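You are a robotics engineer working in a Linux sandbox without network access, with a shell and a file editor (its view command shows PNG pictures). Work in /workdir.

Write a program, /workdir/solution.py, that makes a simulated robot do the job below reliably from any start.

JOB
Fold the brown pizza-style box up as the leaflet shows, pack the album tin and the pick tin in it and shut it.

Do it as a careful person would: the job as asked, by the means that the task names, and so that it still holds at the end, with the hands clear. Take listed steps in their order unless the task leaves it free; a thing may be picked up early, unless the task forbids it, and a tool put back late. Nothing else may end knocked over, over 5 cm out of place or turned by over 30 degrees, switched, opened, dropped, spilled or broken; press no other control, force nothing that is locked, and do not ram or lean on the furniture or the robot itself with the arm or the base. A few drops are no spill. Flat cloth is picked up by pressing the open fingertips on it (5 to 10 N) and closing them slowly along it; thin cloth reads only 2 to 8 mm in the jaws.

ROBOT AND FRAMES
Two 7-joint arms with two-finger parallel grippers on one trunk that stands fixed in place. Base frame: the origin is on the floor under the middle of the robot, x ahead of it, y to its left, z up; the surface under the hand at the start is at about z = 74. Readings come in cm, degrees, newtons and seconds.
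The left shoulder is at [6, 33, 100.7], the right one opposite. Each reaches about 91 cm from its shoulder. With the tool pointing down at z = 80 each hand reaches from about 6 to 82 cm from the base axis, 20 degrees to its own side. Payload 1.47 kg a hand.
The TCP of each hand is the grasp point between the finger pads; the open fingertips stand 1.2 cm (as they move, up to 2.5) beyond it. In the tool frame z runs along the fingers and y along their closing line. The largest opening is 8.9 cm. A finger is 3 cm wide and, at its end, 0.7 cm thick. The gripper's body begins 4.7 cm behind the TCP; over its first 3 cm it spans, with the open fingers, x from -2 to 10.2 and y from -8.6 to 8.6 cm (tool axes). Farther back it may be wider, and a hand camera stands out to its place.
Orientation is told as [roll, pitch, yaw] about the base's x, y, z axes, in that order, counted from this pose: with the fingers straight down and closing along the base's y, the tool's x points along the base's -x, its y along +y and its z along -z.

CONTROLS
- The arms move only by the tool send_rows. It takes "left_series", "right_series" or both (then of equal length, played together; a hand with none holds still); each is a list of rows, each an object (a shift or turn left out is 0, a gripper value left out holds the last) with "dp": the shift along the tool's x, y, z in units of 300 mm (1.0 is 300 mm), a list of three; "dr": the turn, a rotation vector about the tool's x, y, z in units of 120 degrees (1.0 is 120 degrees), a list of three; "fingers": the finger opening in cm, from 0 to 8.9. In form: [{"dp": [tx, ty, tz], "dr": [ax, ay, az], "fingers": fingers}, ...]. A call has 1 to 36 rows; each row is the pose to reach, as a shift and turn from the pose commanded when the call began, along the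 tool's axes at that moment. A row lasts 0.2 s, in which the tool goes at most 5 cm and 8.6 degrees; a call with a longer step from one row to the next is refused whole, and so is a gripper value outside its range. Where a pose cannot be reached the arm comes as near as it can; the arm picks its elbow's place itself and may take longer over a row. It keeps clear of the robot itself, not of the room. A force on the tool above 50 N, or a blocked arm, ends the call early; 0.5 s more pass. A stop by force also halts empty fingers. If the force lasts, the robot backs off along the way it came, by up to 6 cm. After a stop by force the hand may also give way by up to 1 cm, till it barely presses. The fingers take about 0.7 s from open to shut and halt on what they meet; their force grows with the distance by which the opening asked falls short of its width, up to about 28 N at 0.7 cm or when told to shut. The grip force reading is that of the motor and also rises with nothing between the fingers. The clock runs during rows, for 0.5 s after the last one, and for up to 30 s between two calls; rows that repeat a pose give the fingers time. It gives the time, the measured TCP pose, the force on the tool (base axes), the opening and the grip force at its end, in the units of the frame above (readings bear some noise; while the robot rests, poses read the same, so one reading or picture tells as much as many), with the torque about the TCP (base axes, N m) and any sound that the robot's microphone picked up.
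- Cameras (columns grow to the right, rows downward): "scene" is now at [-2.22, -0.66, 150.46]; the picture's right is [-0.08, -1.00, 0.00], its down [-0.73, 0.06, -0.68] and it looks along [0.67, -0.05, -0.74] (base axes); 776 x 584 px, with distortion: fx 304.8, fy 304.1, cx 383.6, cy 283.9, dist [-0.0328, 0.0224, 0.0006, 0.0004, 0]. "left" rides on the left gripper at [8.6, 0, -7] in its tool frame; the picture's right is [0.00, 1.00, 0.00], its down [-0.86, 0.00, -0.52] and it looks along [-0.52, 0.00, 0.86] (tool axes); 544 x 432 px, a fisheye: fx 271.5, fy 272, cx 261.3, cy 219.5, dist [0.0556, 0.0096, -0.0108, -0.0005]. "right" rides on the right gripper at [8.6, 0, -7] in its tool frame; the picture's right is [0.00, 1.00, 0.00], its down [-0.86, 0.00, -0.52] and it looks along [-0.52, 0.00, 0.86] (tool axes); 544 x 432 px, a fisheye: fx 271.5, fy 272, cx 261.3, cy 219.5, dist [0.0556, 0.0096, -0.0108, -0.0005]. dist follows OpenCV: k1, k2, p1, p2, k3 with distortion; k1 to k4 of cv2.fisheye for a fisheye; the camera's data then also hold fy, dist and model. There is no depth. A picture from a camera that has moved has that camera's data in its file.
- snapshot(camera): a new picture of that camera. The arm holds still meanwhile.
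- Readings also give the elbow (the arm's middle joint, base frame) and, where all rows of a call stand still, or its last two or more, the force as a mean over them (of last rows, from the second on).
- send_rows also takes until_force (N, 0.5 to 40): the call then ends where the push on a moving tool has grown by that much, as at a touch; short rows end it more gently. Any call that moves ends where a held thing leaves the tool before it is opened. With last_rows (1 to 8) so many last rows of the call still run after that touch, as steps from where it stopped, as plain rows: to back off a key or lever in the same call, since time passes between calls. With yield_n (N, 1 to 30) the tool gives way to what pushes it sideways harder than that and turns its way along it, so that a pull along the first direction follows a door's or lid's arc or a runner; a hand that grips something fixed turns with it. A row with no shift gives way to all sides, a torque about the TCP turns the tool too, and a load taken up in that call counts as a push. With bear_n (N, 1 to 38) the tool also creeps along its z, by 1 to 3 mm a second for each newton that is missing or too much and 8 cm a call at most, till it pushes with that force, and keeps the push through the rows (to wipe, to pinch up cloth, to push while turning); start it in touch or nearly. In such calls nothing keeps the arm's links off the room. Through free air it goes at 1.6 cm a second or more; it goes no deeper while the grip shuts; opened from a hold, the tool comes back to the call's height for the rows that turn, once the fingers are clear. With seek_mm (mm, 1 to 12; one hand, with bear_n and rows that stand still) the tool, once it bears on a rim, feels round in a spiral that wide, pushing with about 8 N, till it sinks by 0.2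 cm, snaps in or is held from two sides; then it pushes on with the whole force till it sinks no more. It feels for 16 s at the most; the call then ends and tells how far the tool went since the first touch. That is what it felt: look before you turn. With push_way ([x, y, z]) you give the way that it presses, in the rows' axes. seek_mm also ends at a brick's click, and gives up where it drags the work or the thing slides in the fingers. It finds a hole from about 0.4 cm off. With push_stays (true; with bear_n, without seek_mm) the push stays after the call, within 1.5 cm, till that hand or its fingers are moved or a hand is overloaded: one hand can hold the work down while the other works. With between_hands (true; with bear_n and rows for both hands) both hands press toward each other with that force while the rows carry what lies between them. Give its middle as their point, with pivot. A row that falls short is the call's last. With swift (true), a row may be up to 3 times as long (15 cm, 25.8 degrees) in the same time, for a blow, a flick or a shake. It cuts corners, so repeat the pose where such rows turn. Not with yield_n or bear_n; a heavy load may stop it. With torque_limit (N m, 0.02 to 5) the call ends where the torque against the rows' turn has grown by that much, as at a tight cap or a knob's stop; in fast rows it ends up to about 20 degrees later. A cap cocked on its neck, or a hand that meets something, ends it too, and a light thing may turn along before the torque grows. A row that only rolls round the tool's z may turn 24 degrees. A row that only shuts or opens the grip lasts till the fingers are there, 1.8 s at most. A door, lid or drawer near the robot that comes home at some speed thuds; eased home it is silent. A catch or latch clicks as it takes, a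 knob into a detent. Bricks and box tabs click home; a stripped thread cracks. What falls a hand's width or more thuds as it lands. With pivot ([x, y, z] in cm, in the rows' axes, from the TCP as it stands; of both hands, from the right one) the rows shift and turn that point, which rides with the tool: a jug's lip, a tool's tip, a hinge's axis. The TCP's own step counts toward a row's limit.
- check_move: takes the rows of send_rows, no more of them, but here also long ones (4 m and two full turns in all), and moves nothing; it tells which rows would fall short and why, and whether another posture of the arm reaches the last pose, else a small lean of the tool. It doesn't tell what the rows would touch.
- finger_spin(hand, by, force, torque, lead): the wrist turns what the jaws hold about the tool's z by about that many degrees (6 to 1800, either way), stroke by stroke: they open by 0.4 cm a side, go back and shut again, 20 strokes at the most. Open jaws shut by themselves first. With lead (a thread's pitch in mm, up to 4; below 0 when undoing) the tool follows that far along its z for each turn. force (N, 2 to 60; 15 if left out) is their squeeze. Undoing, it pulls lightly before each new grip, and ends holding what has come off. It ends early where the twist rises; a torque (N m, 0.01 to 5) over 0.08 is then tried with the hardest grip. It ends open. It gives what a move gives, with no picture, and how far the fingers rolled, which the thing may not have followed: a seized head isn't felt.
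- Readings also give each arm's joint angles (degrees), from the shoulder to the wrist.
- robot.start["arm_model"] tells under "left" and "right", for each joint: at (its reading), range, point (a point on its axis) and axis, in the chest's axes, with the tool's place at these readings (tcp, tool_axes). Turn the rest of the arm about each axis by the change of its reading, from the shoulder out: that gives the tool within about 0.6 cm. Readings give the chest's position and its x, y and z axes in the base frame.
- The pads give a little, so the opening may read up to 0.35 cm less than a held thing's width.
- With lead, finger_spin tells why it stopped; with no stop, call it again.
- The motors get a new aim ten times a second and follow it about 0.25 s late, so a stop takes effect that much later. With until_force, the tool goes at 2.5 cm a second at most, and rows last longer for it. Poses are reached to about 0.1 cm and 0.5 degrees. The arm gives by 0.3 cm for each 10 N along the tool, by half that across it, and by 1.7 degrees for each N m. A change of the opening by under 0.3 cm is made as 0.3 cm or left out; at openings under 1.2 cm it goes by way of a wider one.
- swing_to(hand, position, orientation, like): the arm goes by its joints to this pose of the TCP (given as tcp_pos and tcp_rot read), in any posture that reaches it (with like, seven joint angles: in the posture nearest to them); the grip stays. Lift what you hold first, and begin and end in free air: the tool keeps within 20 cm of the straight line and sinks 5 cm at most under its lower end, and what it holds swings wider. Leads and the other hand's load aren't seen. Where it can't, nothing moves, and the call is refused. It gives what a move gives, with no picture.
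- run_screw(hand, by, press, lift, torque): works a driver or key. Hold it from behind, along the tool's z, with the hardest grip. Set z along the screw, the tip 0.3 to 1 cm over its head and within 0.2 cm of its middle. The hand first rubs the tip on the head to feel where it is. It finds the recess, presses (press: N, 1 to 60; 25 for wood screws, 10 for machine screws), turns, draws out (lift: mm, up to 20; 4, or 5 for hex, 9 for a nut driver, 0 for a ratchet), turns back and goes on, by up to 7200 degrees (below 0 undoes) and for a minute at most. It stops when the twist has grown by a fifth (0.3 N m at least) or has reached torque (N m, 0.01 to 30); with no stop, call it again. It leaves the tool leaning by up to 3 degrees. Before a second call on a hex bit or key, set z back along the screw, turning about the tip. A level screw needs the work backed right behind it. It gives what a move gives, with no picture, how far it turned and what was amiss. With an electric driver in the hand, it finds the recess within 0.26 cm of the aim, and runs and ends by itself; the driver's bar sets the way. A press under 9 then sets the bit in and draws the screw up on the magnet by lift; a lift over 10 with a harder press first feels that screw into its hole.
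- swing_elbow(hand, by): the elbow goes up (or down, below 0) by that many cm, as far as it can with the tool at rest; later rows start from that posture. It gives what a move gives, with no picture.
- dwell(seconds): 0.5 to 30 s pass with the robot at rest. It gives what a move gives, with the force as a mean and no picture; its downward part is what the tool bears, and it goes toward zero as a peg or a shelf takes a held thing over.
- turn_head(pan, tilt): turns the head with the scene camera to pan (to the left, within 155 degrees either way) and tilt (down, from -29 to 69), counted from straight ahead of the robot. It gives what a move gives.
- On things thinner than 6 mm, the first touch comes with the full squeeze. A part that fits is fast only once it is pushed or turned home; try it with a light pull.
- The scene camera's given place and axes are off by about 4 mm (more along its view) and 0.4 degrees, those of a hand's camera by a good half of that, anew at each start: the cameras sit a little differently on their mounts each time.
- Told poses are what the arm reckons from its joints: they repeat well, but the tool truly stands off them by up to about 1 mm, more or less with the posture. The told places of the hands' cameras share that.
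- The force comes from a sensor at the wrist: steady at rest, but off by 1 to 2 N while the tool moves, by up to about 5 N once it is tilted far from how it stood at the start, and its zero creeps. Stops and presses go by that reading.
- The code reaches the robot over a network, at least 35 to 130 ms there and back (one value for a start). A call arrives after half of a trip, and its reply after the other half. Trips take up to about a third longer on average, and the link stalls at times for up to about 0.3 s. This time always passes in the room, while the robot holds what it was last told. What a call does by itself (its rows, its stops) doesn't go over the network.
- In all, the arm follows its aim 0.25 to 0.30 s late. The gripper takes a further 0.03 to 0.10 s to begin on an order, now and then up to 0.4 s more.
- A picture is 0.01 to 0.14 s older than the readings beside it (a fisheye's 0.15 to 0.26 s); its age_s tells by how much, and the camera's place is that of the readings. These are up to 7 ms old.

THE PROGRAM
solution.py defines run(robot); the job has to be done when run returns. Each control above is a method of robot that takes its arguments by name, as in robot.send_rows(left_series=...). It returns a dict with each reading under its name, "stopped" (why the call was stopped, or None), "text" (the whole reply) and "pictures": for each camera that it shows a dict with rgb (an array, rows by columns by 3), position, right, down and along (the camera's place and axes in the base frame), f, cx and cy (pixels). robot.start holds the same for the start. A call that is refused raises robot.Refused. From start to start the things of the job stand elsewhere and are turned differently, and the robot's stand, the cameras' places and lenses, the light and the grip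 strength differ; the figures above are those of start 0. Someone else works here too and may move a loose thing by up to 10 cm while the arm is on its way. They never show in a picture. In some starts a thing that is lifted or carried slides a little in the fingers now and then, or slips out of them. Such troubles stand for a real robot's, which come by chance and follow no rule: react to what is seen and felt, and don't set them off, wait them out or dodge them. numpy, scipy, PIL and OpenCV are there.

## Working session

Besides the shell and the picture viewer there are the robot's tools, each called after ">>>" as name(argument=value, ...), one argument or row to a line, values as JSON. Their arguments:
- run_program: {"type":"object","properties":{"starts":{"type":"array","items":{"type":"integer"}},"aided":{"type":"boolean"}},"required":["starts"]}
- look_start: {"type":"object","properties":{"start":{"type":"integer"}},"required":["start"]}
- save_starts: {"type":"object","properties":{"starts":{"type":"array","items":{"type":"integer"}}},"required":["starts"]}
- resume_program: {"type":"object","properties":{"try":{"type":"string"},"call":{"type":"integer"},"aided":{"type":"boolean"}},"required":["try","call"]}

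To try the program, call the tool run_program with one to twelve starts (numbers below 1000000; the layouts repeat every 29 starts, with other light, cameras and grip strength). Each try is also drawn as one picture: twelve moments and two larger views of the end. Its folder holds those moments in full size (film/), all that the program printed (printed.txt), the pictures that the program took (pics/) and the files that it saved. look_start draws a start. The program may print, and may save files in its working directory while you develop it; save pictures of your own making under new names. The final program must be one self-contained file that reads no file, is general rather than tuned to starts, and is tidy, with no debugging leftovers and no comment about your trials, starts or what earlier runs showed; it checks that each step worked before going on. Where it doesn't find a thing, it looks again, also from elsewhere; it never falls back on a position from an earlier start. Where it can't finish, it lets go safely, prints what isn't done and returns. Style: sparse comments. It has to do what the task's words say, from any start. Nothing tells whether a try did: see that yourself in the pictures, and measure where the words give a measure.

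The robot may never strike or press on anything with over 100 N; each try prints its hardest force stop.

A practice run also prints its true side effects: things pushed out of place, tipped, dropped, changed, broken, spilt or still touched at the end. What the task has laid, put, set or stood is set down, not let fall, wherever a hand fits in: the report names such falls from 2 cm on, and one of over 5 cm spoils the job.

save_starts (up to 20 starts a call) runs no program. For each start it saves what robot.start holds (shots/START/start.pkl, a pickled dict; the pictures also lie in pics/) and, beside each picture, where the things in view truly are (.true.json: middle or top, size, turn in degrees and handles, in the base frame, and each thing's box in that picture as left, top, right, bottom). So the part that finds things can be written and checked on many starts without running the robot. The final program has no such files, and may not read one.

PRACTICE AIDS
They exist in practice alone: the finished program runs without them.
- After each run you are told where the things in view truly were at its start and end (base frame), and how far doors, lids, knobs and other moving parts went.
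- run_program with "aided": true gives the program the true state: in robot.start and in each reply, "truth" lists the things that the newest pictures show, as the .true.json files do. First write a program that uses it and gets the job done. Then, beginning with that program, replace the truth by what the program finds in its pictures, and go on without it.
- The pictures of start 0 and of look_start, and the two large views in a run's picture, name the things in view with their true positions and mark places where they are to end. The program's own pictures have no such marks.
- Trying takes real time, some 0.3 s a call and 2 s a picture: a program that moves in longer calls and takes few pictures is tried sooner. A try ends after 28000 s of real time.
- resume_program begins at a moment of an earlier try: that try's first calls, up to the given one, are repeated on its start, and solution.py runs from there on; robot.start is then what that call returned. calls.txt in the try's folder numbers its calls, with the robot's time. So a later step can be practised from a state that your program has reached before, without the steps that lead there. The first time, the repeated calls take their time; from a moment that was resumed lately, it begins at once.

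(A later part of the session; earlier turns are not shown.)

>>> run_program(
  starts=[117,85,76,79,84,86],
  aided=true,
)

```text
start 117: the program ran to its end; ended at 786 s after 429 calls; force stops 0; side effects: none; picture: runs/054_start117/film.png
truly, at the start (base frame, cm): brown pizza-style box middle [64.0, -14.0, 74.1], turned 10.0 degrees; album tin middle [81.9, -5.7, 74.9], turned -106.0 degrees; brown pizza-style box inside top [64.0, -13.8, 74.3], turned 10.0 degrees; pick tin middle [81.4, -29.2, 74.8], turned 108.0 degrees; brown pizza-style box left lid wing middle [49.8, 4.3, 74.1], turned to 0.0 degrees (shut 90.0, open 0.0); brown pizza-style box left back ear middle [50.6, -6.0, 74.1], turned to 0.0 degrees (shut 90.0, open 0.0); brown pizza-style box lid middle [60.4, 5.8, 74.1], turned to 0.0 degrees (shut 90.0, open 0.0); brown pizza-style box lid flap middle [58.8, 15.0, 74.1], turned to -0.0 degrees (shut 90.0, open 0.0); brown pizza-style box back wall middle [62.2, -3.8, 74.1], turned to 0.0 degrees (shut 90.0, open 0.0); brown pizza-style box left side middle [52.4, -16.1, 74.1], turned to -0.0 degrees (shut 90.0, open 0.0); brown pizza-style box left front ear middle [54.2, -26.2, 74.1], turned to -0.0 degrees (shut 90.0, open 0.0); brown pizza-style box right lid wing middle [70.9, 8.0, 74.1], turned to 0.0 degrees (shut 90.0, open 0.0); mallet stick middle [75.8, 17.6, 75.9], turned -90.0 degrees; brown pizza-style box right back ear middle [73.8, -1.8, 74.1], turned to 0.0 degrees (shut 90.0, open 0.0); mallet stick middle [75.8, 22.5, 75.9], turned -90.0 degrees; mallet head middle [64.3, 32.5, 75.1], turned 90.0 degrees
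truly, at the end (base frame, cm): brown pizza-style box middle [50.4, 0.3, 74.1], turned 180.0 degrees; brown pizza-style box wall top middle [50.5, 7.6, 79.5], turned to 88.9 degrees (shut 90.0, open 0.0); brown pizza-style box lid flap middle [50.5, 6.8, 77.5], turned to 88.3 degrees (shut 90.0, open 0.0); brown pizza-style box front wall middle [50.5, 8.0, 76.8], turned to 89.5 degrees (shut 90.0, open 0.0); brown pizza-style box inner wall middle [50.5, 7.2, 76.9], turned to 90.3 degrees (shut 90.0, open 0.0); brown pizza-style box lid middle [50.4, -0.5, 79.6], turned to 91.3 degrees (shut 90.0, open 0.0); brown pizza-style box left front ear middle [56.7, 7.6, 76.8], turned to 89.6 degrees (shut 90.0, open 0.0); brown pizza-style box right lid wing middle [41.9, 0.0, 77.6], turned to 94.0 degrees (shut 90.0, open 0.0); brown pizza-style box left lid wing middle [59.0, -0.1, 77.6], turned to 93.2 degrees (shut 90.0, open 0.0); brown pizza-style box back wall middle [50.4, -7.5, 76.8], turned to 87.5 degrees (shut 90.0, open 0.0); brown pizza-style box right side middle [41.3, 0.3, 76.8], turned to 91.1 degrees (shut 90.0, open 0.0); brown pizza-style box left side middle [59.6, 0.2, 76.8], turned to 90.0 degrees (shut 90.0, open 0.0); brown pizza-style box left back ear middle [56.6, -7.1, 76.8], turned to 89.6 degrees (shut 90.0, open 0.0); mallet stick middle [75.8, 17.6, 75.9], turned -90.0 degrees; mallet head middle [64.3, 32.5, 75.1], turned 90.0 degrees; mallet stick middle [75.8, 22.5, 75.9], turned -90.0 degrees
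truly, parts that move: brown pizza-style box left lid wing turns from 90 (shut) to 0 (open) degrees: 0 at the start, 0 to 159.5 on the way, 93.2 at the end; brown pizza-style box left back ear turns from 90 (shut) to 0 (open) degrees: 0 at the start, -4.3 to 164.9 on the way, 89.6 at the end; brown pizza-style box lid turns from 90 (shut) to 0 (open) degrees: 0 at the start, -0.2 to 91.3 on the way, 91.3 at the end; brown pizza-style box lid flap turns from 90 (shut) to 0 (open) degrees: -0 at the start, -0 to 108 on the way, 88.3 at the end; brown pizza-style box back wall turns from 90 (shut) to 0 (open) degrees: 0 at the start, -0.5 to 90.6 on the way, 87.5 at the end; brown pizza-style box left side turns from 90 (shut) to 0 (open) degrees: -0 at the start, -0 to 136.7 on the way, 90 at the end; brown pizza-style box left front ear turns from 90 (shut) to 0 (open) degrees: -0 at the start, -4.4 to 147 on the way, 89.6 at the end; brown pizza-style box right lid wing turns from 90 (shut) to 0 (open) degrees: 0 at the start, 0 to 160.5 on the way, 94 at the end

start 85: the program ran to its end; ended at 629 s after 359 calls; force stops 0; side effects: album tin was dropped, not set down; album tin was let fall 6 cm into its place; picture: runs/054_start85/film.png
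truly, at the start (base frame, cm): brown pizza-style box middle [57.1, -9.1, 74.1], turned -12.0 degrees; album tin middle [79.3, -11.1, 74.9], turned -37.0 degrees; brown pizza-style box inside top [57.1, -8.9, 74.3], turned -12.0 degrees; pick tin middle [77.8, -31.6, 74.8], turned -29.0 degrees; brown pizza-style box left back ear middle [47.7, 3.4, 74.1], turned to 0.0 degrees (shut 90.0, open 0.0); brown pizza-style box left lid wing middle [50.9, 13.2, 74.1], turned to 0.0 degrees (shut 90.0, open 0.0); brown pizza-style box left side middle [45.5, -6.6, 74.1], turned to -0.0 degrees (shut 90.0, open 0.0); brown pizza-style box back wall middle [59.3, 1.0, 74.1], turned to 0.0 degrees (shut 90.0, open 0.0); brown pizza-style box lid middle [61.4, 10.6, 74.1], turned to 0.0 degrees (shut 90.0, open 0.0); brown pizza-style box left front ear middle [43.3, -16.6, 74.1], turned to -0.0 degrees (shut 90.0, open 0.0); brown pizza-style box lid flap middle [63.3, 19.7, 74.1], turned to -0.0 degrees (shut 90.0, open 0.0); brown pizza-style box front wall middle [54.9, -19.2, 74.1], turned to -0.0 degrees (shut 90.0, open 0.0); brown pizza-style box right back ear middle [70.8, -1.6, 74.1], turned to 0.0 degrees (shut 90.0, open 0.0); brown pizza-style box right lid wing middle [71.9, 8.6, 74.1], turned to 0.0 degrees (shut 90.0, open 0.0); brown pizza-style box inner wall middle [53.6, -25.0, 74.1], turned to 0.0 degrees (shut 90.0, open 0.0); brown pizza-style box wall top middle [54.2, -22.1, 74.1], turned to 0.0 degrees (shut 90.0, open 0.0)
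truly, at the end (base frame, cm): brown pizza-style box middle [50.4, 0.0, 74.1], turned 180.0 degrees; album tin middle [63.3, -0.2, 74.9], turned -91.0 degrees; brown pizza-style box inside top [50.4, -0.1, 74.3], turned 180.0 degrees; pick tin middle [77.8, -31.6, 74.8], turned -29.0 degrees; brown pizza-style box lid flap middle [50.4, -23.3, 88.3], turned to 49.1 degrees (shut 90.0, open 0.0); brown pizza-style box right lid wing middle [41.9, -16.5, 83.5], turned to 94.5 degrees (shut 90.0, open 0.0); brown pizza-style box lid middle [50.4, -17.5, 81.7], turned to -0.1 degrees (shut 90.0, open 0.0); brown pizza-style box left lid wing middle [59.0, -16.6, 83.5], turned to 93.3 degrees (shut 90.0, open 0.0); brown pizza-style box wall top middle [50.5, 7.4, 79.5], turned to 90.3 degrees (shut 90.0, open 0.0); brown pizza-style box back wall middle [50.4, -9.7, 75.8], turned to 37.6 degrees (shut 90.0, open 0.0); brown pizza-style box right front ear middle [44.3, 7.4, 76.7], turned to 89.6 degrees (shut 90.0, open 0.0); brown pizza-style box right back ear middle [44.3, -7.2, 76.7], turned to 92.1 degrees (shut 90.0, open 0.0); brown pizza-style box front wall middle [50.5, 7.7, 76.8], turned to 89.5 degrees (shut 90.0, open 0.0); brown pizza-style box inner wall middle [50.5, 7.0, 76.8], turned to 88.9 degrees (shut 90.0, open 0.0); mallet head middle [64.3, 37.5, 75.1], turned 90.0 degrees; brown pizza-style box left front ear middle [56.6, 7.4, 76.8], turned to 89.6 degrees (shut 90.0, open 0.0)
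truly, parts that move: brown pizza-style box left back ear turns from 90 (shut) to 0 (open) degrees: 0 at the start, -2.8 to 163.9 on the way, 95.1 at the end; brown pizza-style box left lid wing turns from 90 (shut) to 0 (open) degrees: 0 at the start, 0 to 159.7 on the way, 93.3 at the end; brown pizza-style box left side turns from 90 (shut) to 0 (open) degrees: -0 at the start, -0 to 135.9 on the way, 90.6 at the end; brown pizza-style box back wall turns from 90 (shut) to 0 (open) degrees: 0 at the start, -0.6 to 90.6 on the way, 37.6 at the end; brown pizza-style box lid turns from 90 (shut) to 0 (open) degrees: 0 at the start, -0.2 to 13.6 on the way, -0.1 at the end; brown pizza-style box left front ear turns from 90 (shut) to 0 (open) degrees: -0 at the start, -2.8 to 147 on the way, 89.6 at the end; brown pizza-style box lid flap turns from 90 (shut) to 0 (open) degrees: -0 at the start, -0 to 95.1 on the way, 49.1 at the end; brown pizza-style box front wall turns from 90 (shut) to 0 (open) degrees: -0 at the start, -0 to 90.4 on the way, 89.5 at the end

start 76: the program ran to its end; ended at 763 s after 424 calls; force stops 0; side effects: none; picture: runs/054_start76/film.png
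truly, at the start (base frame, cm): brown pizza-style box middle [63.4, -25.7, 74.1], turned 149.0 degrees; album tin middle [71.5, -0.9, 74.9], turned -56.0 degrees; brown pizza-style box inside top [63.3, -25.9, 74.3], turned 149.0 degrees; pick tin middle [82.9, -18.5, 74.8], turned -120.0 degrees; brown pizza-style box right lid wing middle [43.6, -37.6, 74.1], turned to 0.0 degrees (shut 90.0, open 0.0); brown pizza-style box right back ear middle [48.0, -28.3, 74.1], turned to 0.0 degrees (shut 90.0, open 0.0); brown pizza-style box lid middle [52.9, -42.9, 74.1], turned to 0.0 degrees (shut 90.0, open 0.0); brown pizza-style box back wall middle [58.0, -34.6, 74.1], turned to -0.0 degrees (shut 90.0, open 0.0); brown pizza-style box lid flap middle [48.1, -50.9, 74.1], turned to 0.0 degrees (shut 90.0, open 0.0); brown pizza-style box right side middle [53.3, -19.6, 74.1], turned to -0.0 degrees (shut 90.0, open 0.0); green resonator tube middle [69.8, 35.8, 76.4], turned 90.0 degrees; brown pizza-style box left lid wing middle [61.9, -48.8, 74.1], turned to 0.0 degrees (shut 90.0, open 0.0); mallet head middle [64.3, 32.5, 75.1], turned 90.0 degrees; brown pizza-style box left back ear middle [68.2, -40.6, 74.1], turned to 0.0 degrees (shut 90.0, open 0.0); orange-dot bar middle [74.8, 72.5, 74.6], turned -91.0 degrees; blue resonator tube middle [76.3, 35.8, 76.1], turned 90.0 degrees
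truly, at the end (base frame, cm): brown pizza-style box middle [50.3, 0.2, 74.1], turned 180.0 degrees; brown pizza-style box wall top middle [50.3, 7.6, 79.5], turned to 90.4 degrees (shut 90.0, open 0.0); brown pizza-style box lid flap middle [50.3, 6.7, 77.7], turned to 88.8 degrees (shut 90.0, open 0.0); brown pizza-style box front wall middle [50.3, 7.9, 76.8], turned to 89.5 degrees (shut 90.0, open 0.0); brown pizza-style box inner wall middle [50.3, 7.2, 76.8], turned to 88.8 degrees (shut 90.0, open 0.0); brown pizza-style box lid middle [50.3, -0.5, 79.7], turned to 90.7 degrees (shut 90.0, open 0.0); brown pizza-style box left front ear middle [56.5, 7.5, 76.8], turned to 89.6 degrees (shut 90.0, open 0.0); brown pizza-style box left lid wing middle [58.8, -0.1, 77.7], turned to 94.5 degrees (shut 90.0, open 0.0); brown pizza-style box right lid wing middle [41.7, -0.1, 77.7], turned to 94.8 degrees (shut 90.0, open 0.0); brown pizza-style box back wall middle [50.2, -7.6, 76.8], turned to 87.6 degrees (shut 90.0, open 0.0); brown pizza-style box left side middle [59.4, 0.2, 76.8], turned to 89.8 degrees (shut 90.0, open 0.0); brown pizza-style box right side middle [41.2, 0.2, 76.8], turned to 91.1 degrees (shut 90.0, open 0.0); brown pizza-style box left back ear middle [56.5, -7.1, 76.8], turned to 90.1 degrees (shut 90.0, open 0.0); mallet stick middle [75.8, 17.6, 75.9], turned -90.0 degrees; mallet head middle [64.3, 32.5, 75.1], turned 90.0 degrees; mallet stick middle [75.8, 22.4, 75.9], turned -90.0 degrees
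truly, parts that move: brown pizza-style box right lid wing turns from 90 (shut) to 0 (open) degrees: 0 at the start, 0 to 162.3 on the way, 94.8 at the end; brown pizza-style box right back ear turns from 90 (shut) to 0 (open) degrees: 0 at the start, -1.2 to 163.5 on the way, 90.8 at the end; brown pizza-style box lid turns from 90 (shut) to 0 (open) degrees: 0 at the start, -0.3 to 90.7 on the way, 90.7 at the end; brown pizza-style box back wall turns from 90 (shut) to 0 (open) degrees: -0 at the start, -1.4 to 90.7 on the way, 87.6 at the end; brown pizza-style box lid flap turns from 90 (shut) to 0 (open) degrees: 0 at the start, 0 to 112.1 on the way, 88.8 at the end; brown pizza-style box right side turns from 90 (shut) to 0 (open) degrees: -0 at the start, -0 to 134.9 on the way, 91.1 at the end; brown pizza-style box left lid wing turns from 90 (shut) to 0 (open) degrees: 0 at the start, 0 to 161.7 on the way, 94.5 at the end; brown pizza-style box left back ear turns from 90 (shut) to 0 (open) degrees: 0 at the start, -3.4 to 164 on the way, 90.1 at the end

start 79: the program ran to its end; ended at 819 s after 478 calls; force stops 0; side effects: none; picture: runs/054_start79/film.png
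truly, at the start (base frame, cm): brown pizza-style box middle [59.9, -16.5, 74.1], turned 175.0 degrees; album tin middle [73.2, 8.1, 74.9], turned -120.0 degrees; brown pizza-style box inside top [59.9, -16.7, 74.3], turned 175.0 degrees; pick tin middle [80.8, -24.2, 74.8], turned 57.0 degrees; brown pizza-style box right back ear middle [47.3, -25.7, 74.1], turned to 0.0 degrees (shut 90.0, open 0.0); brown pizza-style box right lid wing middle [47.5, -36.0, 74.1], turned to 0.0 degrees (shut 90.0, open 0.0); brown pizza-style box right front ear middle [49.0, -5.3, 74.1], turned to -0.0 degrees (shut 90.0, open 0.0); brown pizza-style box inner wall middle [61.3, -0.3, 74.1], turned to -0.0 degrees (shut 90.0, open 0.0); brown pizza-style box right side middle [48.1, -15.5, 74.1], turned to 0.0 degrees (shut 90.0, open 0.0); brown pizza-style box lid middle [58.2, -36.6, 74.1], turned to 0.0 degrees (shut 90.0, open 0.0); brown pizza-style box back wall middle [59.0, -26.8, 74.1], turned to -0.0 degrees (shut 90.0, open 0.0); brown pizza-style box wall top middle [61.0, -3.2, 74.1], turned to -0.0 degrees (shut 90.0, open 0.0); brown pizza-style box front wall middle [60.8, -6.2, 74.1], turned to -0.0 degrees (shut 90.0, open 0.0); brown pizza-style box lid flap middle [57.4, -45.9, 74.1], turned to 0.0 degrees (shut 90.0, open 0.0); mallet stick middle [75.8, 27.6, 75.9], turned -90.0 degrees; brown pizza-style box left lid wing middle [68.9, -37.8, 74.1], turned to 0.0 degrees (shut 90.0, open 0.0)
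truly, at the end (base frame, cm): brown pizza-style box middle [50.3, 0.4, 74.1], turned 180.0 degrees; brown pizza-style box wall top middle [50.4, 7.7, 79.5], turned to 88.9 degrees (shut 90.0, open 0.0); brown pizza-style box lid flap middle [50.4, 6.9, 77.7], turned to 88.7 degrees (shut 90.0, open 0.0); brown pizza-style box front wall middle [50.4, 8.0, 76.8], turned to 89.5 degrees (shut 90.0, open 0.0); brown pizza-style box inner wall middle [50.4, 7.3, 76.9], turned to 90.4 degrees (shut 90.0, open 0.0); brown pizza-style box lid middle [50.3, -0.4, 79.7], turned to 90.8 degrees (shut 90.0, open 0.0); brown pizza-style box left front ear middle [56.6, 7.6, 76.8], turned to 89.6 degrees (shut 90.0, open 0.0); brown pizza-style box right lid wing middle [41.8, 0.1, 77.7], turned to 94.9 degrees (shut 90.0, open 0.0); brown pizza-style box left lid wing middle [58.9, -0.1, 77.6], turned to 92.3 degrees (shut 90.0, open 0.0); brown pizza-style box back wall middle [50.3, -7.4, 76.8], turned to 87.5 degrees (shut 90.0, open 0.0); brown pizza-style box right side middle [41.2, 0.4, 76.8], turned to 91.1 degrees (shut 90.0, open 0.0); brown pizza-style box left side middle [59.5, 0.3, 76.8], turned to 89.5 degrees (shut 90.0, open 0.0); brown pizza-style box left back ear middle [56.5, -7.0, 76.8], turned to 89.5 degrees (shut 90.0, open 0.0); mallet stick middle [75.8, 27.6, 75.9], turned -90.0 degrees; mallet stick middle [75.8, 32.5, 75.9], turned -90.0 degrees; stick rest middle [75.8, 30.0, 75.0], turned -90.0 degrees
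truly, parts that move: brown pizza-style box right back ear turns from 90 (shut) to 0 (open) degrees: 0 at the start, -4 to 157.3 on the way, 89.5 at the end; brown pizza-style box right lid wing turns from 90 (shut) to 0 (open) degrees: 0 at the start, 0 to 162.3 on the way, 94.9 at the end; brown pizza-style box right front ear turns from 90 (shut) to 0 (open) degrees: -0 at the start, -4 to 141.3 on the way, 89.6 at the end; brown pizza-style box inner wall turns from 90 (shut) to 0 (open) degrees: -0 at the start, -0 to 111.1 on the way, 90.4 at the end; brown pizza-style box right side turns from 90 (shut) to 0 (open) degrees: 0 at the start, 0 to 136.5 on the way, 91.1 at the end; brown pizza-style box lid turns from 90 (shut) to 0 (open) degrees: 0 at the start, -0.2 to 90.8 on the way, 90.8 at the end; brown pizza-style box back wall turns from 90 (shut) to 0 (open) degrees: -0 at the start, -0.3 to 90.5 on the way, 87.5 at the end; brown pizza-style box wall top turns from 90 (shut) to 0 (open) degrees: -0 at the start, -0 to 112.2 on the way, 88.9 at the end

start 84: the program ran to its end; ended at 739 s after 429 calls; force stops 0; side effects: none; picture: runs/054_start84/film.png
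truly, at the start (base frame, cm): brown pizza-style box middle [58.1, -16.4, 74.1], turned -143.0 degrees; album tin middle [74.2, 6.0, 74.9], turned 22.0 degrees; brown pizza-style box inside top [58.2, -16.6, 74.3], turned -143.0 degrees; pick tin middle [76.6, -5.3, 74.8], turned 107.0 degrees; brown pizza-style box right back ear middle [55.0, -31.8, 74.1], turned to 0.0 degrees (shut 90.0, open 0.0); brown pizza-style box right lid wing middle [62.0, -39.2, 74.1], turned to 0.0 degrees (shut 90.0, open 0.0); brown pizza-style box back wall middle [64.4, -24.6, 74.1], turned to -0.0 degrees (shut 90.0, open 0.0); brown pizza-style box lid middle [70.3, -32.4, 74.1], turned to 0.0 degrees (shut 90.0, open 0.0); brown pizza-style box right side middle [48.7, -23.6, 74.1], turned to -0.0 degrees (shut 90.0, open 0.0); brown pizza-style box lid flap middle [76.0, -39.9, 74.1], turned to 0.0 degrees (shut 90.0, open 0.0); brown pizza-style box left lid wing middle [79.1, -26.2, 74.1], turned to 0.0 degrees (shut 90.0, open 0.0); mallet head middle [64.3, 42.5, 75.1], turned 90.0 degrees; brown pizza-style box right front ear middle [42.5, -15.5, 74.1], turned to -0.0 degrees (shut 90.0, open 0.0); brown pizza-style box left back ear middle [73.7, -17.4, 74.1], turned to 0.0 degrees (shut 90.0, open 0.0); green resonator tube middle [69.8, 45.8, 76.4], turned 90.0 degrees; brown pizza-style box front wall middle [51.8, -8.2, 74.1], turned to -0.0 degrees (shut 90.0, open 0.0)
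truly, at the end (base frame, cm): brown pizza-style box middle [50.7, 0.4, 74.1], turned -179.0 degrees; brown pizza-style box wall top middle [50.6, 7.8, 79.4], turned to 90.7 degrees (shut 90.0, open 0.0); brown pizza-style box front wall middle [50.6, 8.1, 76.8], turned to 89.5 degrees (shut 90.0, open 0.0); brown pizza-style box lid flap middle [50.6, 6.9, 77.1], turned to 86.7 degrees (shut 90.0, open 0.0); brown pizza-style box inner wall middle [50.6, 7.4, 76.8], turned to 88.5 degrees (shut 90.0, open 0.0); brown pizza-style box lid middle [50.7, -0.3, 79.4], turned to 93.1 degrees (shut 90.0, open 0.0); brown pizza-style box left front ear middle [56.8, 7.8, 76.8], turned to 89.6 degrees (shut 90.0, open 0.0); brown pizza-style box left lid wing middle [59.3, 0.1, 77.3], turned to 93.8 degrees (shut 90.0, open 0.0); brown pizza-style box right lid wing middle [42.1, -0.1, 77.3], turned to 93.2 degrees (shut 90.0, open 0.0); brown pizza-style box left side middle [59.8, 0.5, 76.8], turned to 90.6 degrees (shut 90.0, open 0.0); brown pizza-style box back wall middle [50.8, -7.4, 76.8], turned to 87.7 degrees (shut 90.0, open 0.0); brown pizza-style box right side middle [41.6, 0.3, 76.8], turned to 91.1 degrees (shut 90.0, open 0.0); brown pizza-style box left back ear middle [57.0, -6.9, 76.8], turned to 89.5 degrees (shut 90.0, open 0.0); mallet stick middle [75.8, 27.6, 75.9], turned -90.0 degrees; mallet stick middle [75.8, 32.4, 75.9], turned -90.0 degrees; stick rest middle [75.8, 30.0, 75.0], turned -90.0 degrees
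truly, parts that move: brown pizza-style box right back ear turns from 90 (shut) to 0 (open) degrees: 0 at the start, -4.7 to 159.4 on the way, 89.5 at the end; brown pizza-style box right lid wing turns from 90 (shut) to 0 (open) degrees: 0 at the start, 0 to 159.9 on the way, 93.2 at the end; brown pizza-style box back wall turns from 90 (shut) to 0 (open) degrees: -0 at the start, -0.2 to 90.5 on the way, 87.7 at the end; brown pizza-style box lid turns from 90 (shut) to 0 (open) degrees: 0 at the start, -0.1 to 93.1 on the way, 93.1 at the end; brown pizza-style box right side turns from 90 (shut) to 0 (open) degrees: -0 at the start, -0 to 136.9 on the way, 91.1 at the end; brown pizza-style box lid flap turns from 90 (shut) to 0 (open) degrees: 0 at the start, 0 to 107.3 on the way, 86.7 at the end; brown pizza-style box left lid wing turns from 90 (shut) to 0 (open) degrees: 0 at the start, 0 to 161.1 on the way, 93.8 at the end; brown pizza-style box right front ear turns from 90 (shut) to 0 (open) degrees: -0 at the start, -4.7 to 139.8 on the way, 89.6 at the end

start 86: the program ran to its end; ended at 741 s after 433 calls; force stops 0; side effects: none; picture: runs/054_start86/film.png
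truly, at the start (base frame, cm): brown pizza-style box middle [60.8, -21.7, 74.1], turned -1.0 degrees; album tin middle [81.5, -2.5, 74.9], turned 30.0 degrees; brown pizza-style box inside top [60.8, -21.5, 74.3], turned -1.0 degrees; pick tin middle [83.1, -25.4, 74.8], turned 45.0 degrees; brown pizza-style box left front ear middle [48.8, -31.8, 74.1], turned to -0.0 degrees (shut 90.0, open 0.0); brown pizza-style box inner wall middle [60.6, -38.0, 74.1], turned to 0.0 degrees (shut 90.0, open 0.0); brown pizza-style box wall top middle [60.6, -35.0, 74.1], turned to -0.0 degrees (shut 90.0, open 0.0); brown pizza-style box front wall middle [60.6, -32.0, 74.1], turned to -0.0 degrees (shut 90.0, open 0.0); brown pizza-style box left side middle [49.0, -21.6, 74.1], turned to -0.0 degrees (shut 90.0, open 0.0); green resonator tube middle [69.8, 35.8, 76.4], turned 90.0 degrees; orange-dot bar middle [74.8, 72.5, 74.6], turned -91.0 degrees; mallet head middle [64.3, 32.5, 75.1], turned 90.0 degrees; brown pizza-style box right front ear middle [72.4, -32.1, 74.1], turned to -0.0 degrees (shut 90.0, open 0.0); green-dot bar middle [74.8, 78.3, 74.6], turned -91.0 degrees; blue resonator tube middle [76.3, 35.8, 76.1], turned 90.0 degrees; brown pizza-style box left back ear middle [49.1, -11.3, 74.1], turned to 0.0 degrees (shut 90.0, open 0.0)
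truly, at the end (base frame, cm): brown pizza-style box middle [50.5, 0.4, 74.1], turned 180.0 degrees; brown pizza-style box wall top middle [50.5, 7.7, 79.5], turned to 89.0 degrees (shut 90.0, open 0.0); brown pizza-style box lid flap middle [50.5, 6.9, 77.6], turned to 88.6 degrees (shut 90.0, open 0.0); brown pizza-style box front wall middle [50.5, 8.0, 76.8], turned to 89.5 degrees (shut 90.0, open 0.0); brown pizza-style box inner wall middle [50.5, 7.3, 76.9], turned to 90.3 degrees (shut 90.0, open 0.0); brown pizza-style box lid middle [50.5, -0.4, 79.6], turned to 90.9 degrees (shut 90.0, open 0.0); brown pizza-style box left front ear middle [56.7, 7.7, 76.8], turned to 89.6 degrees (shut 90.0, open 0.0); brown pizza-style box right lid wing middle [41.9, 0.0, 77.6], turned to 94.0 degrees (shut 90.0, open 0.0); brown pizza-style box left lid wing middle [59.1, 0.0, 77.6], turned to 93.1 degrees (shut 90.0, open 0.0); brown pizza-style box right side middle [41.4, 0.4, 76.8], turned to 91.1 degrees (shut 90.0, open 0.0); brown pizza-style box left side middle [59.6, 0.3, 76.8], turned to 90.5 degrees (shut 90.0, open 0.0); brown pizza-style box back wall middle [50.5, -7.4, 76.8], turned to 87.5 degrees (shut 90.0, open 0.0); brown pizza-style box left back ear middle [56.7, -7.0, 76.8], turned to 89.7 degrees (shut 90.0, open 0.0); mallet stick middle [75.8, 17.6, 75.9], turned -90.0 degrees; mallet head middle [64.3, 32.5, 75.1], turned 90.0 degrees; mallet stick middle [75.8, 22.5, 75.9], turned -90.0 degrees
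truly, parts that move: brown pizza-style box left front ear turns from 90 (shut) to 0 (open) degrees: -0 at the start, -2.8 to 148.5 on the way, 89.6 at the end; brown pizza-style box inner wall turns from 90 (shut) to 0 (open) degrees: 0 at the start, 0 to 111.3 on the way, 90.3 at the end; brown pizza-style box wall top turns from 90 (shut) to 0 (open) degrees: -0 at the start, -0 to 111.2 on the way, 89 at the end; brown pizza-style box front wall turns from 90 (shut) to 0 (open) degrees: -0 at the start, -0 to 90.5 on the way, 89.5 at the end; brown pizza-style box left side turns from 90 (shut) to 0 (open) degrees: -0 at the start, -0 to 135.9 on the way, 90.5 at the end; brown pizza-style box right front ear turns from 90 (shut) to 0 (open) degrees: -0 at the start, -2 to 141.6 on the way, 89.6 at the end; brown pizza-style box left back ear turns from 90 (shut) to 0 (open) degrees: 0 at the start, -2.8 to 165.4 on the way, 89.7 at the end; brown pizza-style box lid flap turns from 90 (shut) to 0 (open) degrees: 0 at the start, 0 to 111.6 on the way, 88.6 at the end
```

```bash
cd /workdir && python3 q.py 054 | grep -v "^\[[0-9]*\]S[0247]|\|^$" | cut -c1-330
```

```text
== 054_start117
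[17]S1|slip[28]|L3|L4|L5|[50] cal6 [-0.03 0.07 0.16] [ 0.13 -0.1 0.18 -0.05 -0. 0.12] [-0.02 -0.01 0.47 -0.06 -0.07 0.17] table 40.05000000000026 9.399999999999196|
[153]S3|L14|L16 s+=75(75) e++=83(85) s-=75(75) e-+=80(81)|L18 e+-=97(96) e--=93(92)|
[345]S5|slip[377]|[402] HEARD click, click|L24 front=89(90) top=90(80) inner=90(99) s+=92(91) e++=90(90) s-=92(91) e-+=90(90)|L26 front=89(90) top=90(89) inner=90(90)|Fmax32|
[428]S6|L28 w+=94(94)|L30|L32 w-=95(94)|L34 flap=51(51)|
[603]S8|L38|t39s(84,-5)|t40r(82,-6)|t41r(68,-10)|t42r(68,-10)|[659] conf43 True q0.64|touch[662]|t44r(47,-1)|L45|
[671]S9|t46s(83,-29)|t47r(81,-29)|t48r(67,-29)|t49r(67,-29)|touch[713]|t51r(55,-1)|L52|
[722]S10|slip[767]|L54 back=88(88) lid=91(91) flap=90(88) e+-=96(90)|DONE
== 054_start76
[17]S1|L3|slip[48]|L4|L5|[60] cal6 [-0.04 -0.02 -0.09] [-0. -0.06 -0.01 -0.12 -0.11 0.02] [ 0.18 0.07 0.21 -0.03 -0.11 0.07] table 40.05000000000026 8.99999999999919|
[158]S3|L14 s+=75(75) e++=83(85) s-=75(75) e-+=79(81)|the left hand can't get to its place; looking again|L16 e+-=96(96) e--=1(1)|L18 e--=98(1)|
[344]S5|slip[375]|slip[377]|[385] HEARD click, click|L24 front=90(90) top=90(81) inner=90(98) s+=90(74) e++=90(90) s-=92(91) e-+=90(90)|L26 front=89(90) top=90(90) inner=90(89) s+=90(90)|Fmax32|
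[415]S6|L28 w+=96(95)|L30|L32 w-=95(95)|L34 flap=53(51)|
[582]S8|L38|t39s(72,-0)|t40l(72,-0)|t41l(67,3)|t42l(67,3)|touch[641]|t44l(47,-1)|L45|
[649]S9|t46s(83,-18)|t47r(83,-18)|t48r(67,-18)|t49r(67,-18)|[690] conf50 True q0.66|touch[693]|t51r(54,-1)|L52|
[702]S10|slip[746]|L54 back=88(88) lid=88(91) flap=90(89) e+-=95(90)|DONE
== 054_start79
[16]S1|L3 q0.91 50.7 -7.1 -3.1 [ 0.03  0.35 -0.24]|L4 q0.87 49.8 -5.5 -0.2 [ 0.04  0.37 -0.2 ]|L5 q0.88 49.8 -5.5 -0.2 [ 0.01  0.36 -0.23]|[55] cal6 [-0.01 0.02 -0.05] [ 0.16 0.1 -0.04 0.04 -0.11 -0. ] [ 0.2 -0.17 0.06 -0.1 -0.1 -0.19] table 39.95000000000026 18.999999999999332|
[154]S3|L14 s+=75(74) e++=84(85) s-=76(77) e-+=79(81)|L16 e+-=98(98) s-=73(74) e--=91(91)|
[311]S5|slip[336]|slip[340]|slip[343]|touch[366]|touch[371]|L22 front=53(54) top=90(56) inner=90(58) s+=86(86) e++=90(85) s-=88(86) e-+=90(85)|L23|[394] conf24 True q0.71|slip[412]|touch[424]|[429] HEARD click, click|touch[429]|L25 front=82(90) top=90(80) inner=90(99) s+=89(86) e++=90(90) s-=91(91) e-+=90(90)|L27 front=83(90) to
[455]S6|L29 front=90(90)|L31 w+=93(93)|L33|L35 w-=96(95)|L37 flap=51(52)|
[642]S8|L41|t42s(75,8)|t43l(73,8)|touch[673]|t44l(67,10)|t45l(67,10)|touch[698]|t47l(47,-1)|L48|
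[707]S9|t49s(82,-25)|t50r(81,-24)|t51r(67,-24)|t52r(67,-24)|[747] conf53 True q0.74|touch[750]|t54r(54,-1)|L55|
[760]S10|slip[802]|L57 back=88(88) lid=88(91) flap=90(89) e+-=96(90)|DONE
== 054_start84
[16]S1|L3|L4|L5|[54] cal6 [-0.14 -0.16 -0.23] [ 0.09 0.02 0.35 0.06 -0.31 0.21] [ 0.35 0.1 -0.12 0.03 -0.15 -0.11] table 40.15000000000026 19.799999999999343|
[152]S3|L14 s+=75(74) e++=84(85) s-=76(77) e-+=79(80)|L16 e+-=95(94) s-=74(75) e--=93(92)|
[308]S5|slip[335]|slip[337]|touch[352]|[354] HEARD click, click|touch[356]|L22 front=83(90) top=90(80) inner=90(99) s+=93(91) e++=90(90) s-=92(91) e-+=90(90)|L24 front=83(90) top=90(90) inner=90(90)|Fmax22|
[382]S6|L26 front=90(90) s+=90(91)|L28 w+=96(94)|L30|L32 w-=94(94)|L34 flap=50(49)|
[567]S8|L38|t39s(74,7)|t40l(74,6)|t41l(68,10)|t42l(68,10)|[621] conf43 True q0.64|touch[623]|t44l(47,-1)|L45|
[632]S9|t46s(76,-4)|t47r(76,-5)|touch[647]|t48r(68,-10)|t49r(68,-10)|touch[673]|t51r(55,-1)|L52|
[683]S10|L54 back=88(88) lid=91(93) flap=90(87) e--=91(90)|DONE
== 054_start85
[16]S1|slip[24]|L3|L4|[36] cal5 [0.08 0.01 0.13] [ 0.04 0.06 0.13 -0.02 -0.03 0.07] [ 0.26 -0. -0.18 0. 0.06 -0.12] table 40.15000000000026 14.59999999999927|
[132]S3|L13|L15 s+=75(78) e++=84(84) s-=75(75) e-+=80(81)|L17 s+=74(74) e+-=96(96) e--=93(93)|
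[310]S5|slip[339]|slip[341]|touch[363]|[366] HEARD click, click|touch[368]|L23 front=90(90) top=90(80) inner=90(99) s+=94(91) e++=90(90) s-=91(91) e-+=90(90)|L25 front=89(90) top=90(90) inner=90(90)|Fmax21|
[392]S6|L27 s+=90(91) w+=95(94)|L29|L31 w-=95(95)|L33 flap=50(49)|
[557]S8|[563] conf36 True q0.70|L37 flap=54(49)|t38s(79,-10)|t39r(79,-11)|t40r(67,-11)|t41r(67,-11)|slip[612]|the album tin was lost on the way; looking again|L42|tin43 scene None [ 63.3  -0.2  74.9 -91. ]|tin44 scene None [ 63.3  -0.2  74.9 -91. ]|tin45 scene None [ 63.3  -0.2  74.9 -91. ]|8, in <lambda>|*[(f"pack the {tin.name
== 054_start86
[15]S1|slip[25]|L3|L4|L5|[46] cal6 [-0.09 0.05 -0. ] [ 0.21 0.11 0.46 0.07 0.01 -0.02] [ 0.08 0.08 0.03 0.03 -0.06 0. ] table 40.15000000000026 8.99999999999919|
[145]S3|L14|L16 s+=75(74) e++=84(86) s-=75(75) e-+=79(81)|L18 e+-=96(96) e--=93(93)|
[323]S5|slip[352]|touch[371]|touch[376]|[381] HEARD click, click|touch[381]|L24 front=89(90) top=90(80) inner=90(99) s+=93(91) e++=90(90) s-=90(91) e-+=90(90)|L26 front=89(90) top=90(89) inner=90(90)|Fmax21|
[405]S6|L28 s+=90(91) w+=94(93)|L30|L32 w-=95(94)|L34 flap=49(50)|
[571]S8|L38|t39s(84,-3)|t40l(81,-3)|t41l(68,3)|t42l(68,3)|[624] conf43 True q0.62|touch[627]|t44l(47,-1)|L45|
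[635]S9|t46s(85,-26)|t47r(83,-25)|t48r(69,-25)|t49r(69,-25)|[673] conf50 True q0.62|touch[676]|t51r(54,-1)|L52|
[685]S10|slip[725]|L54 back=88(88) lid=91(91) flap=90(89) e+-=95(90)|DONE
```

```bash
cd /workdir; ls; wc -l f/*.py; cat mk.py; cat f/a_geo.py
```

```text
__pycache__
all_scene.png
bak
e1.py
e2.py
e3.py
e4.py
e5.py
e6.py
e7.py
f
k1.py
k2.py
kin.py
lk.py
mk.py
mk.sh
mkx.py
mont.py
p.sh
pics
q.py
runs
shots
smoke.py
solution.py
src
start0
t1.py
tools.py
v.png
v1.png
v1.py
v2.png
v2.py
v3.png
v3.py
v4.py
v5.py
vt.py
x.py
  115 f/a_geo.py
  143 f/b_rig.py
  354 f/c_see.py
   54 f/c_truth.py
  537 f/d_job.py
  327 f/d_job_old.py
   84 f/z_dev.py
   13 f/z_x.py
 1627 total
# mk.py FIRST LAST PEEK [resume.pkl]
import sys, pickle, py_compile
a=sys.argv[1:]+[None]*4
res=None
if a[3]:
    d=pickle.load(open(a[3],'rb')); res=({k:round(float(v),3) for k,v in d['state'].items()},d['locked'],tuple(map(float,d['table'])))
s=''.join(open(f'/workdir/f/{n}.py').read() for n in ('a_geo','b_rig','c_see','d_job','z_dev'))
s=s.replace("FIRST, LAST, PEEK, RESUME = 0, 99, 1, None",f"FIRST, LAST, PEEK, RESUME = {a[0] or 0}, {a[1] or 99}, {a[2] or 1}, {res!r}")
open('/workdir/solution.py','w').write(s); py_compile.compile('/workdir/solution.py',doraise=True)
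"""Folds the flat pizza-style box at the table's edge, packs the two tins and shuts the lid."""
from collections import namedtuple

import cv2
import numpy as np
from scipy.spatial.transform import Rotation

X, Y, Z = np.eye(3)
DOWN = np.diag([-1.0, 1.0, -1.0])
TABLE = 74.0
HANDS = ("left", "right")
SIDE = {"left": 1, "right": -1}
TIP = np.array([0, 0, 2.45])
HALF_FINGER = 1.47
SIDES = (("side", 1), ("side", -1))
SANDWICH = ("top", "inner", ("ear", 1, 1), ("ear", -1, 1))

Tin = namedtuple("Tin", "name colour length width height berth")
TINS = (Tin("album tin", "blue", 9.4, 5.4, 1.8, (-3.4, -0.8)), Tin("pick tin", "red", 6.0, 4.4, 1.6, (4.0, -1.0)))


class Trouble(Exception):
    """One attempt at a step went wrong."""


class Lost(Exception):
    """The job can't go on."""


def unit(v):
    return np.asarray(v, float) / np.linalg.norm(v)


def wrap(degrees, period=360):
    return (degrees + period / 2) % period - period / 2


def polar(r, degrees):
    return r * np.array([np.cos(np.radians(degrees)), np.sin(np.radians(degrees))])


def flat(heading):
    return np.append(polar(1, heading), 0)


def bearing(v):
    return np.degrees(np.arctan2(v[1], v[0]))


def turn(axis, degrees):
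    return cv2.Rodrigues(unit(axis) * np.radians(degrees))[0]


def rotvec(R):
    return Rotation.from_matrix(R).as_rotvec(degrees=True)


def upright(heading, lean=0.0, towards=0.0):
    """Fingers down and camera towards heading, then the fingers swung by lean to point along towards."""
    return turn(flat(towards - 90), lean) @ turn(Z, heading + 180) @ DOWN


def reach(gap):
    """How far the fingertips stand beyond the TCP."""
    return np.interp(gap, [0, 1.2, 2, 3.5, 5, 7, 8.9], [2.43, 2.54, 2.53, 2.45, 2.28, 1.85, 1.22])


class Pose:
    def __init__(self, p, R, gap=None):
        self.p, self.R, self.gap = np.array(p, float), np.array(R, float), gap

    def shifted(self, d):
        return Pose(self.p + d, self.R, self.gap)

    def opened(self, gap):
        return Pose(self.p, self.R, gap)


def at(point, R, local=TIP, gap=0.0):
    """The pose that puts a point of the tool at a point of the room."""
    return Pose(point - R @ np.array(local, float), R, gap)


def between(a, b, step, angle):
    w = rotvec(a.R.T @ b.R)
    n = int(max(np.linalg.norm(b.p - a.p) / step, np.linalg.norm(w) / angle) * 0.999) + 1
    gap = a.gap if b.gap is None else b.gap
    return [Pose(a.p + (b.p - a.p) * k / n, a.R @ cv2.Rodrigues(np.radians(w) * k / n)[0], gap)
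            for k in range(1, n + 1)]


def glide(points, step):
    """Evenly spaced rows along a polyline of any dimension."""
    points = np.array(points, float)
    s = np.r_[0, np.cumsum((np.abs(np.diff(points, axis=0)) / step).max(axis=1))]
    return np.stack([np.interp(np.linspace(0, s[-1], int(s[-1]) + 2)[1:], s, c) for c in points.T], 1)


class Frame:
    """A place on the table. For the box, u runs across it and v towards its front wall."""

    def __init__(self, x, y, yaw):
        self.o, self.yaw, self.R = np.array([x, y, TABLE]), wrap(yaw), turn(Z, yaw)
        self.u, self.v = self.R[:, 0], self.R[:, 1]

    def __call__(self, u, v, z=0.0):
        return self.o + self.R @ [u, v, z]

    def towards(self, other, k, spin):
        return Frame(*(self.o + (other.o - self.o) * k)[:2], self.yaw + spin * k)

    def carried(self, pose, other):
        Q = other.R @ self.R.T
        return Pose(other.o + Q @ (pose.p - self.o), Q @ pose.R, pose.gap)
```

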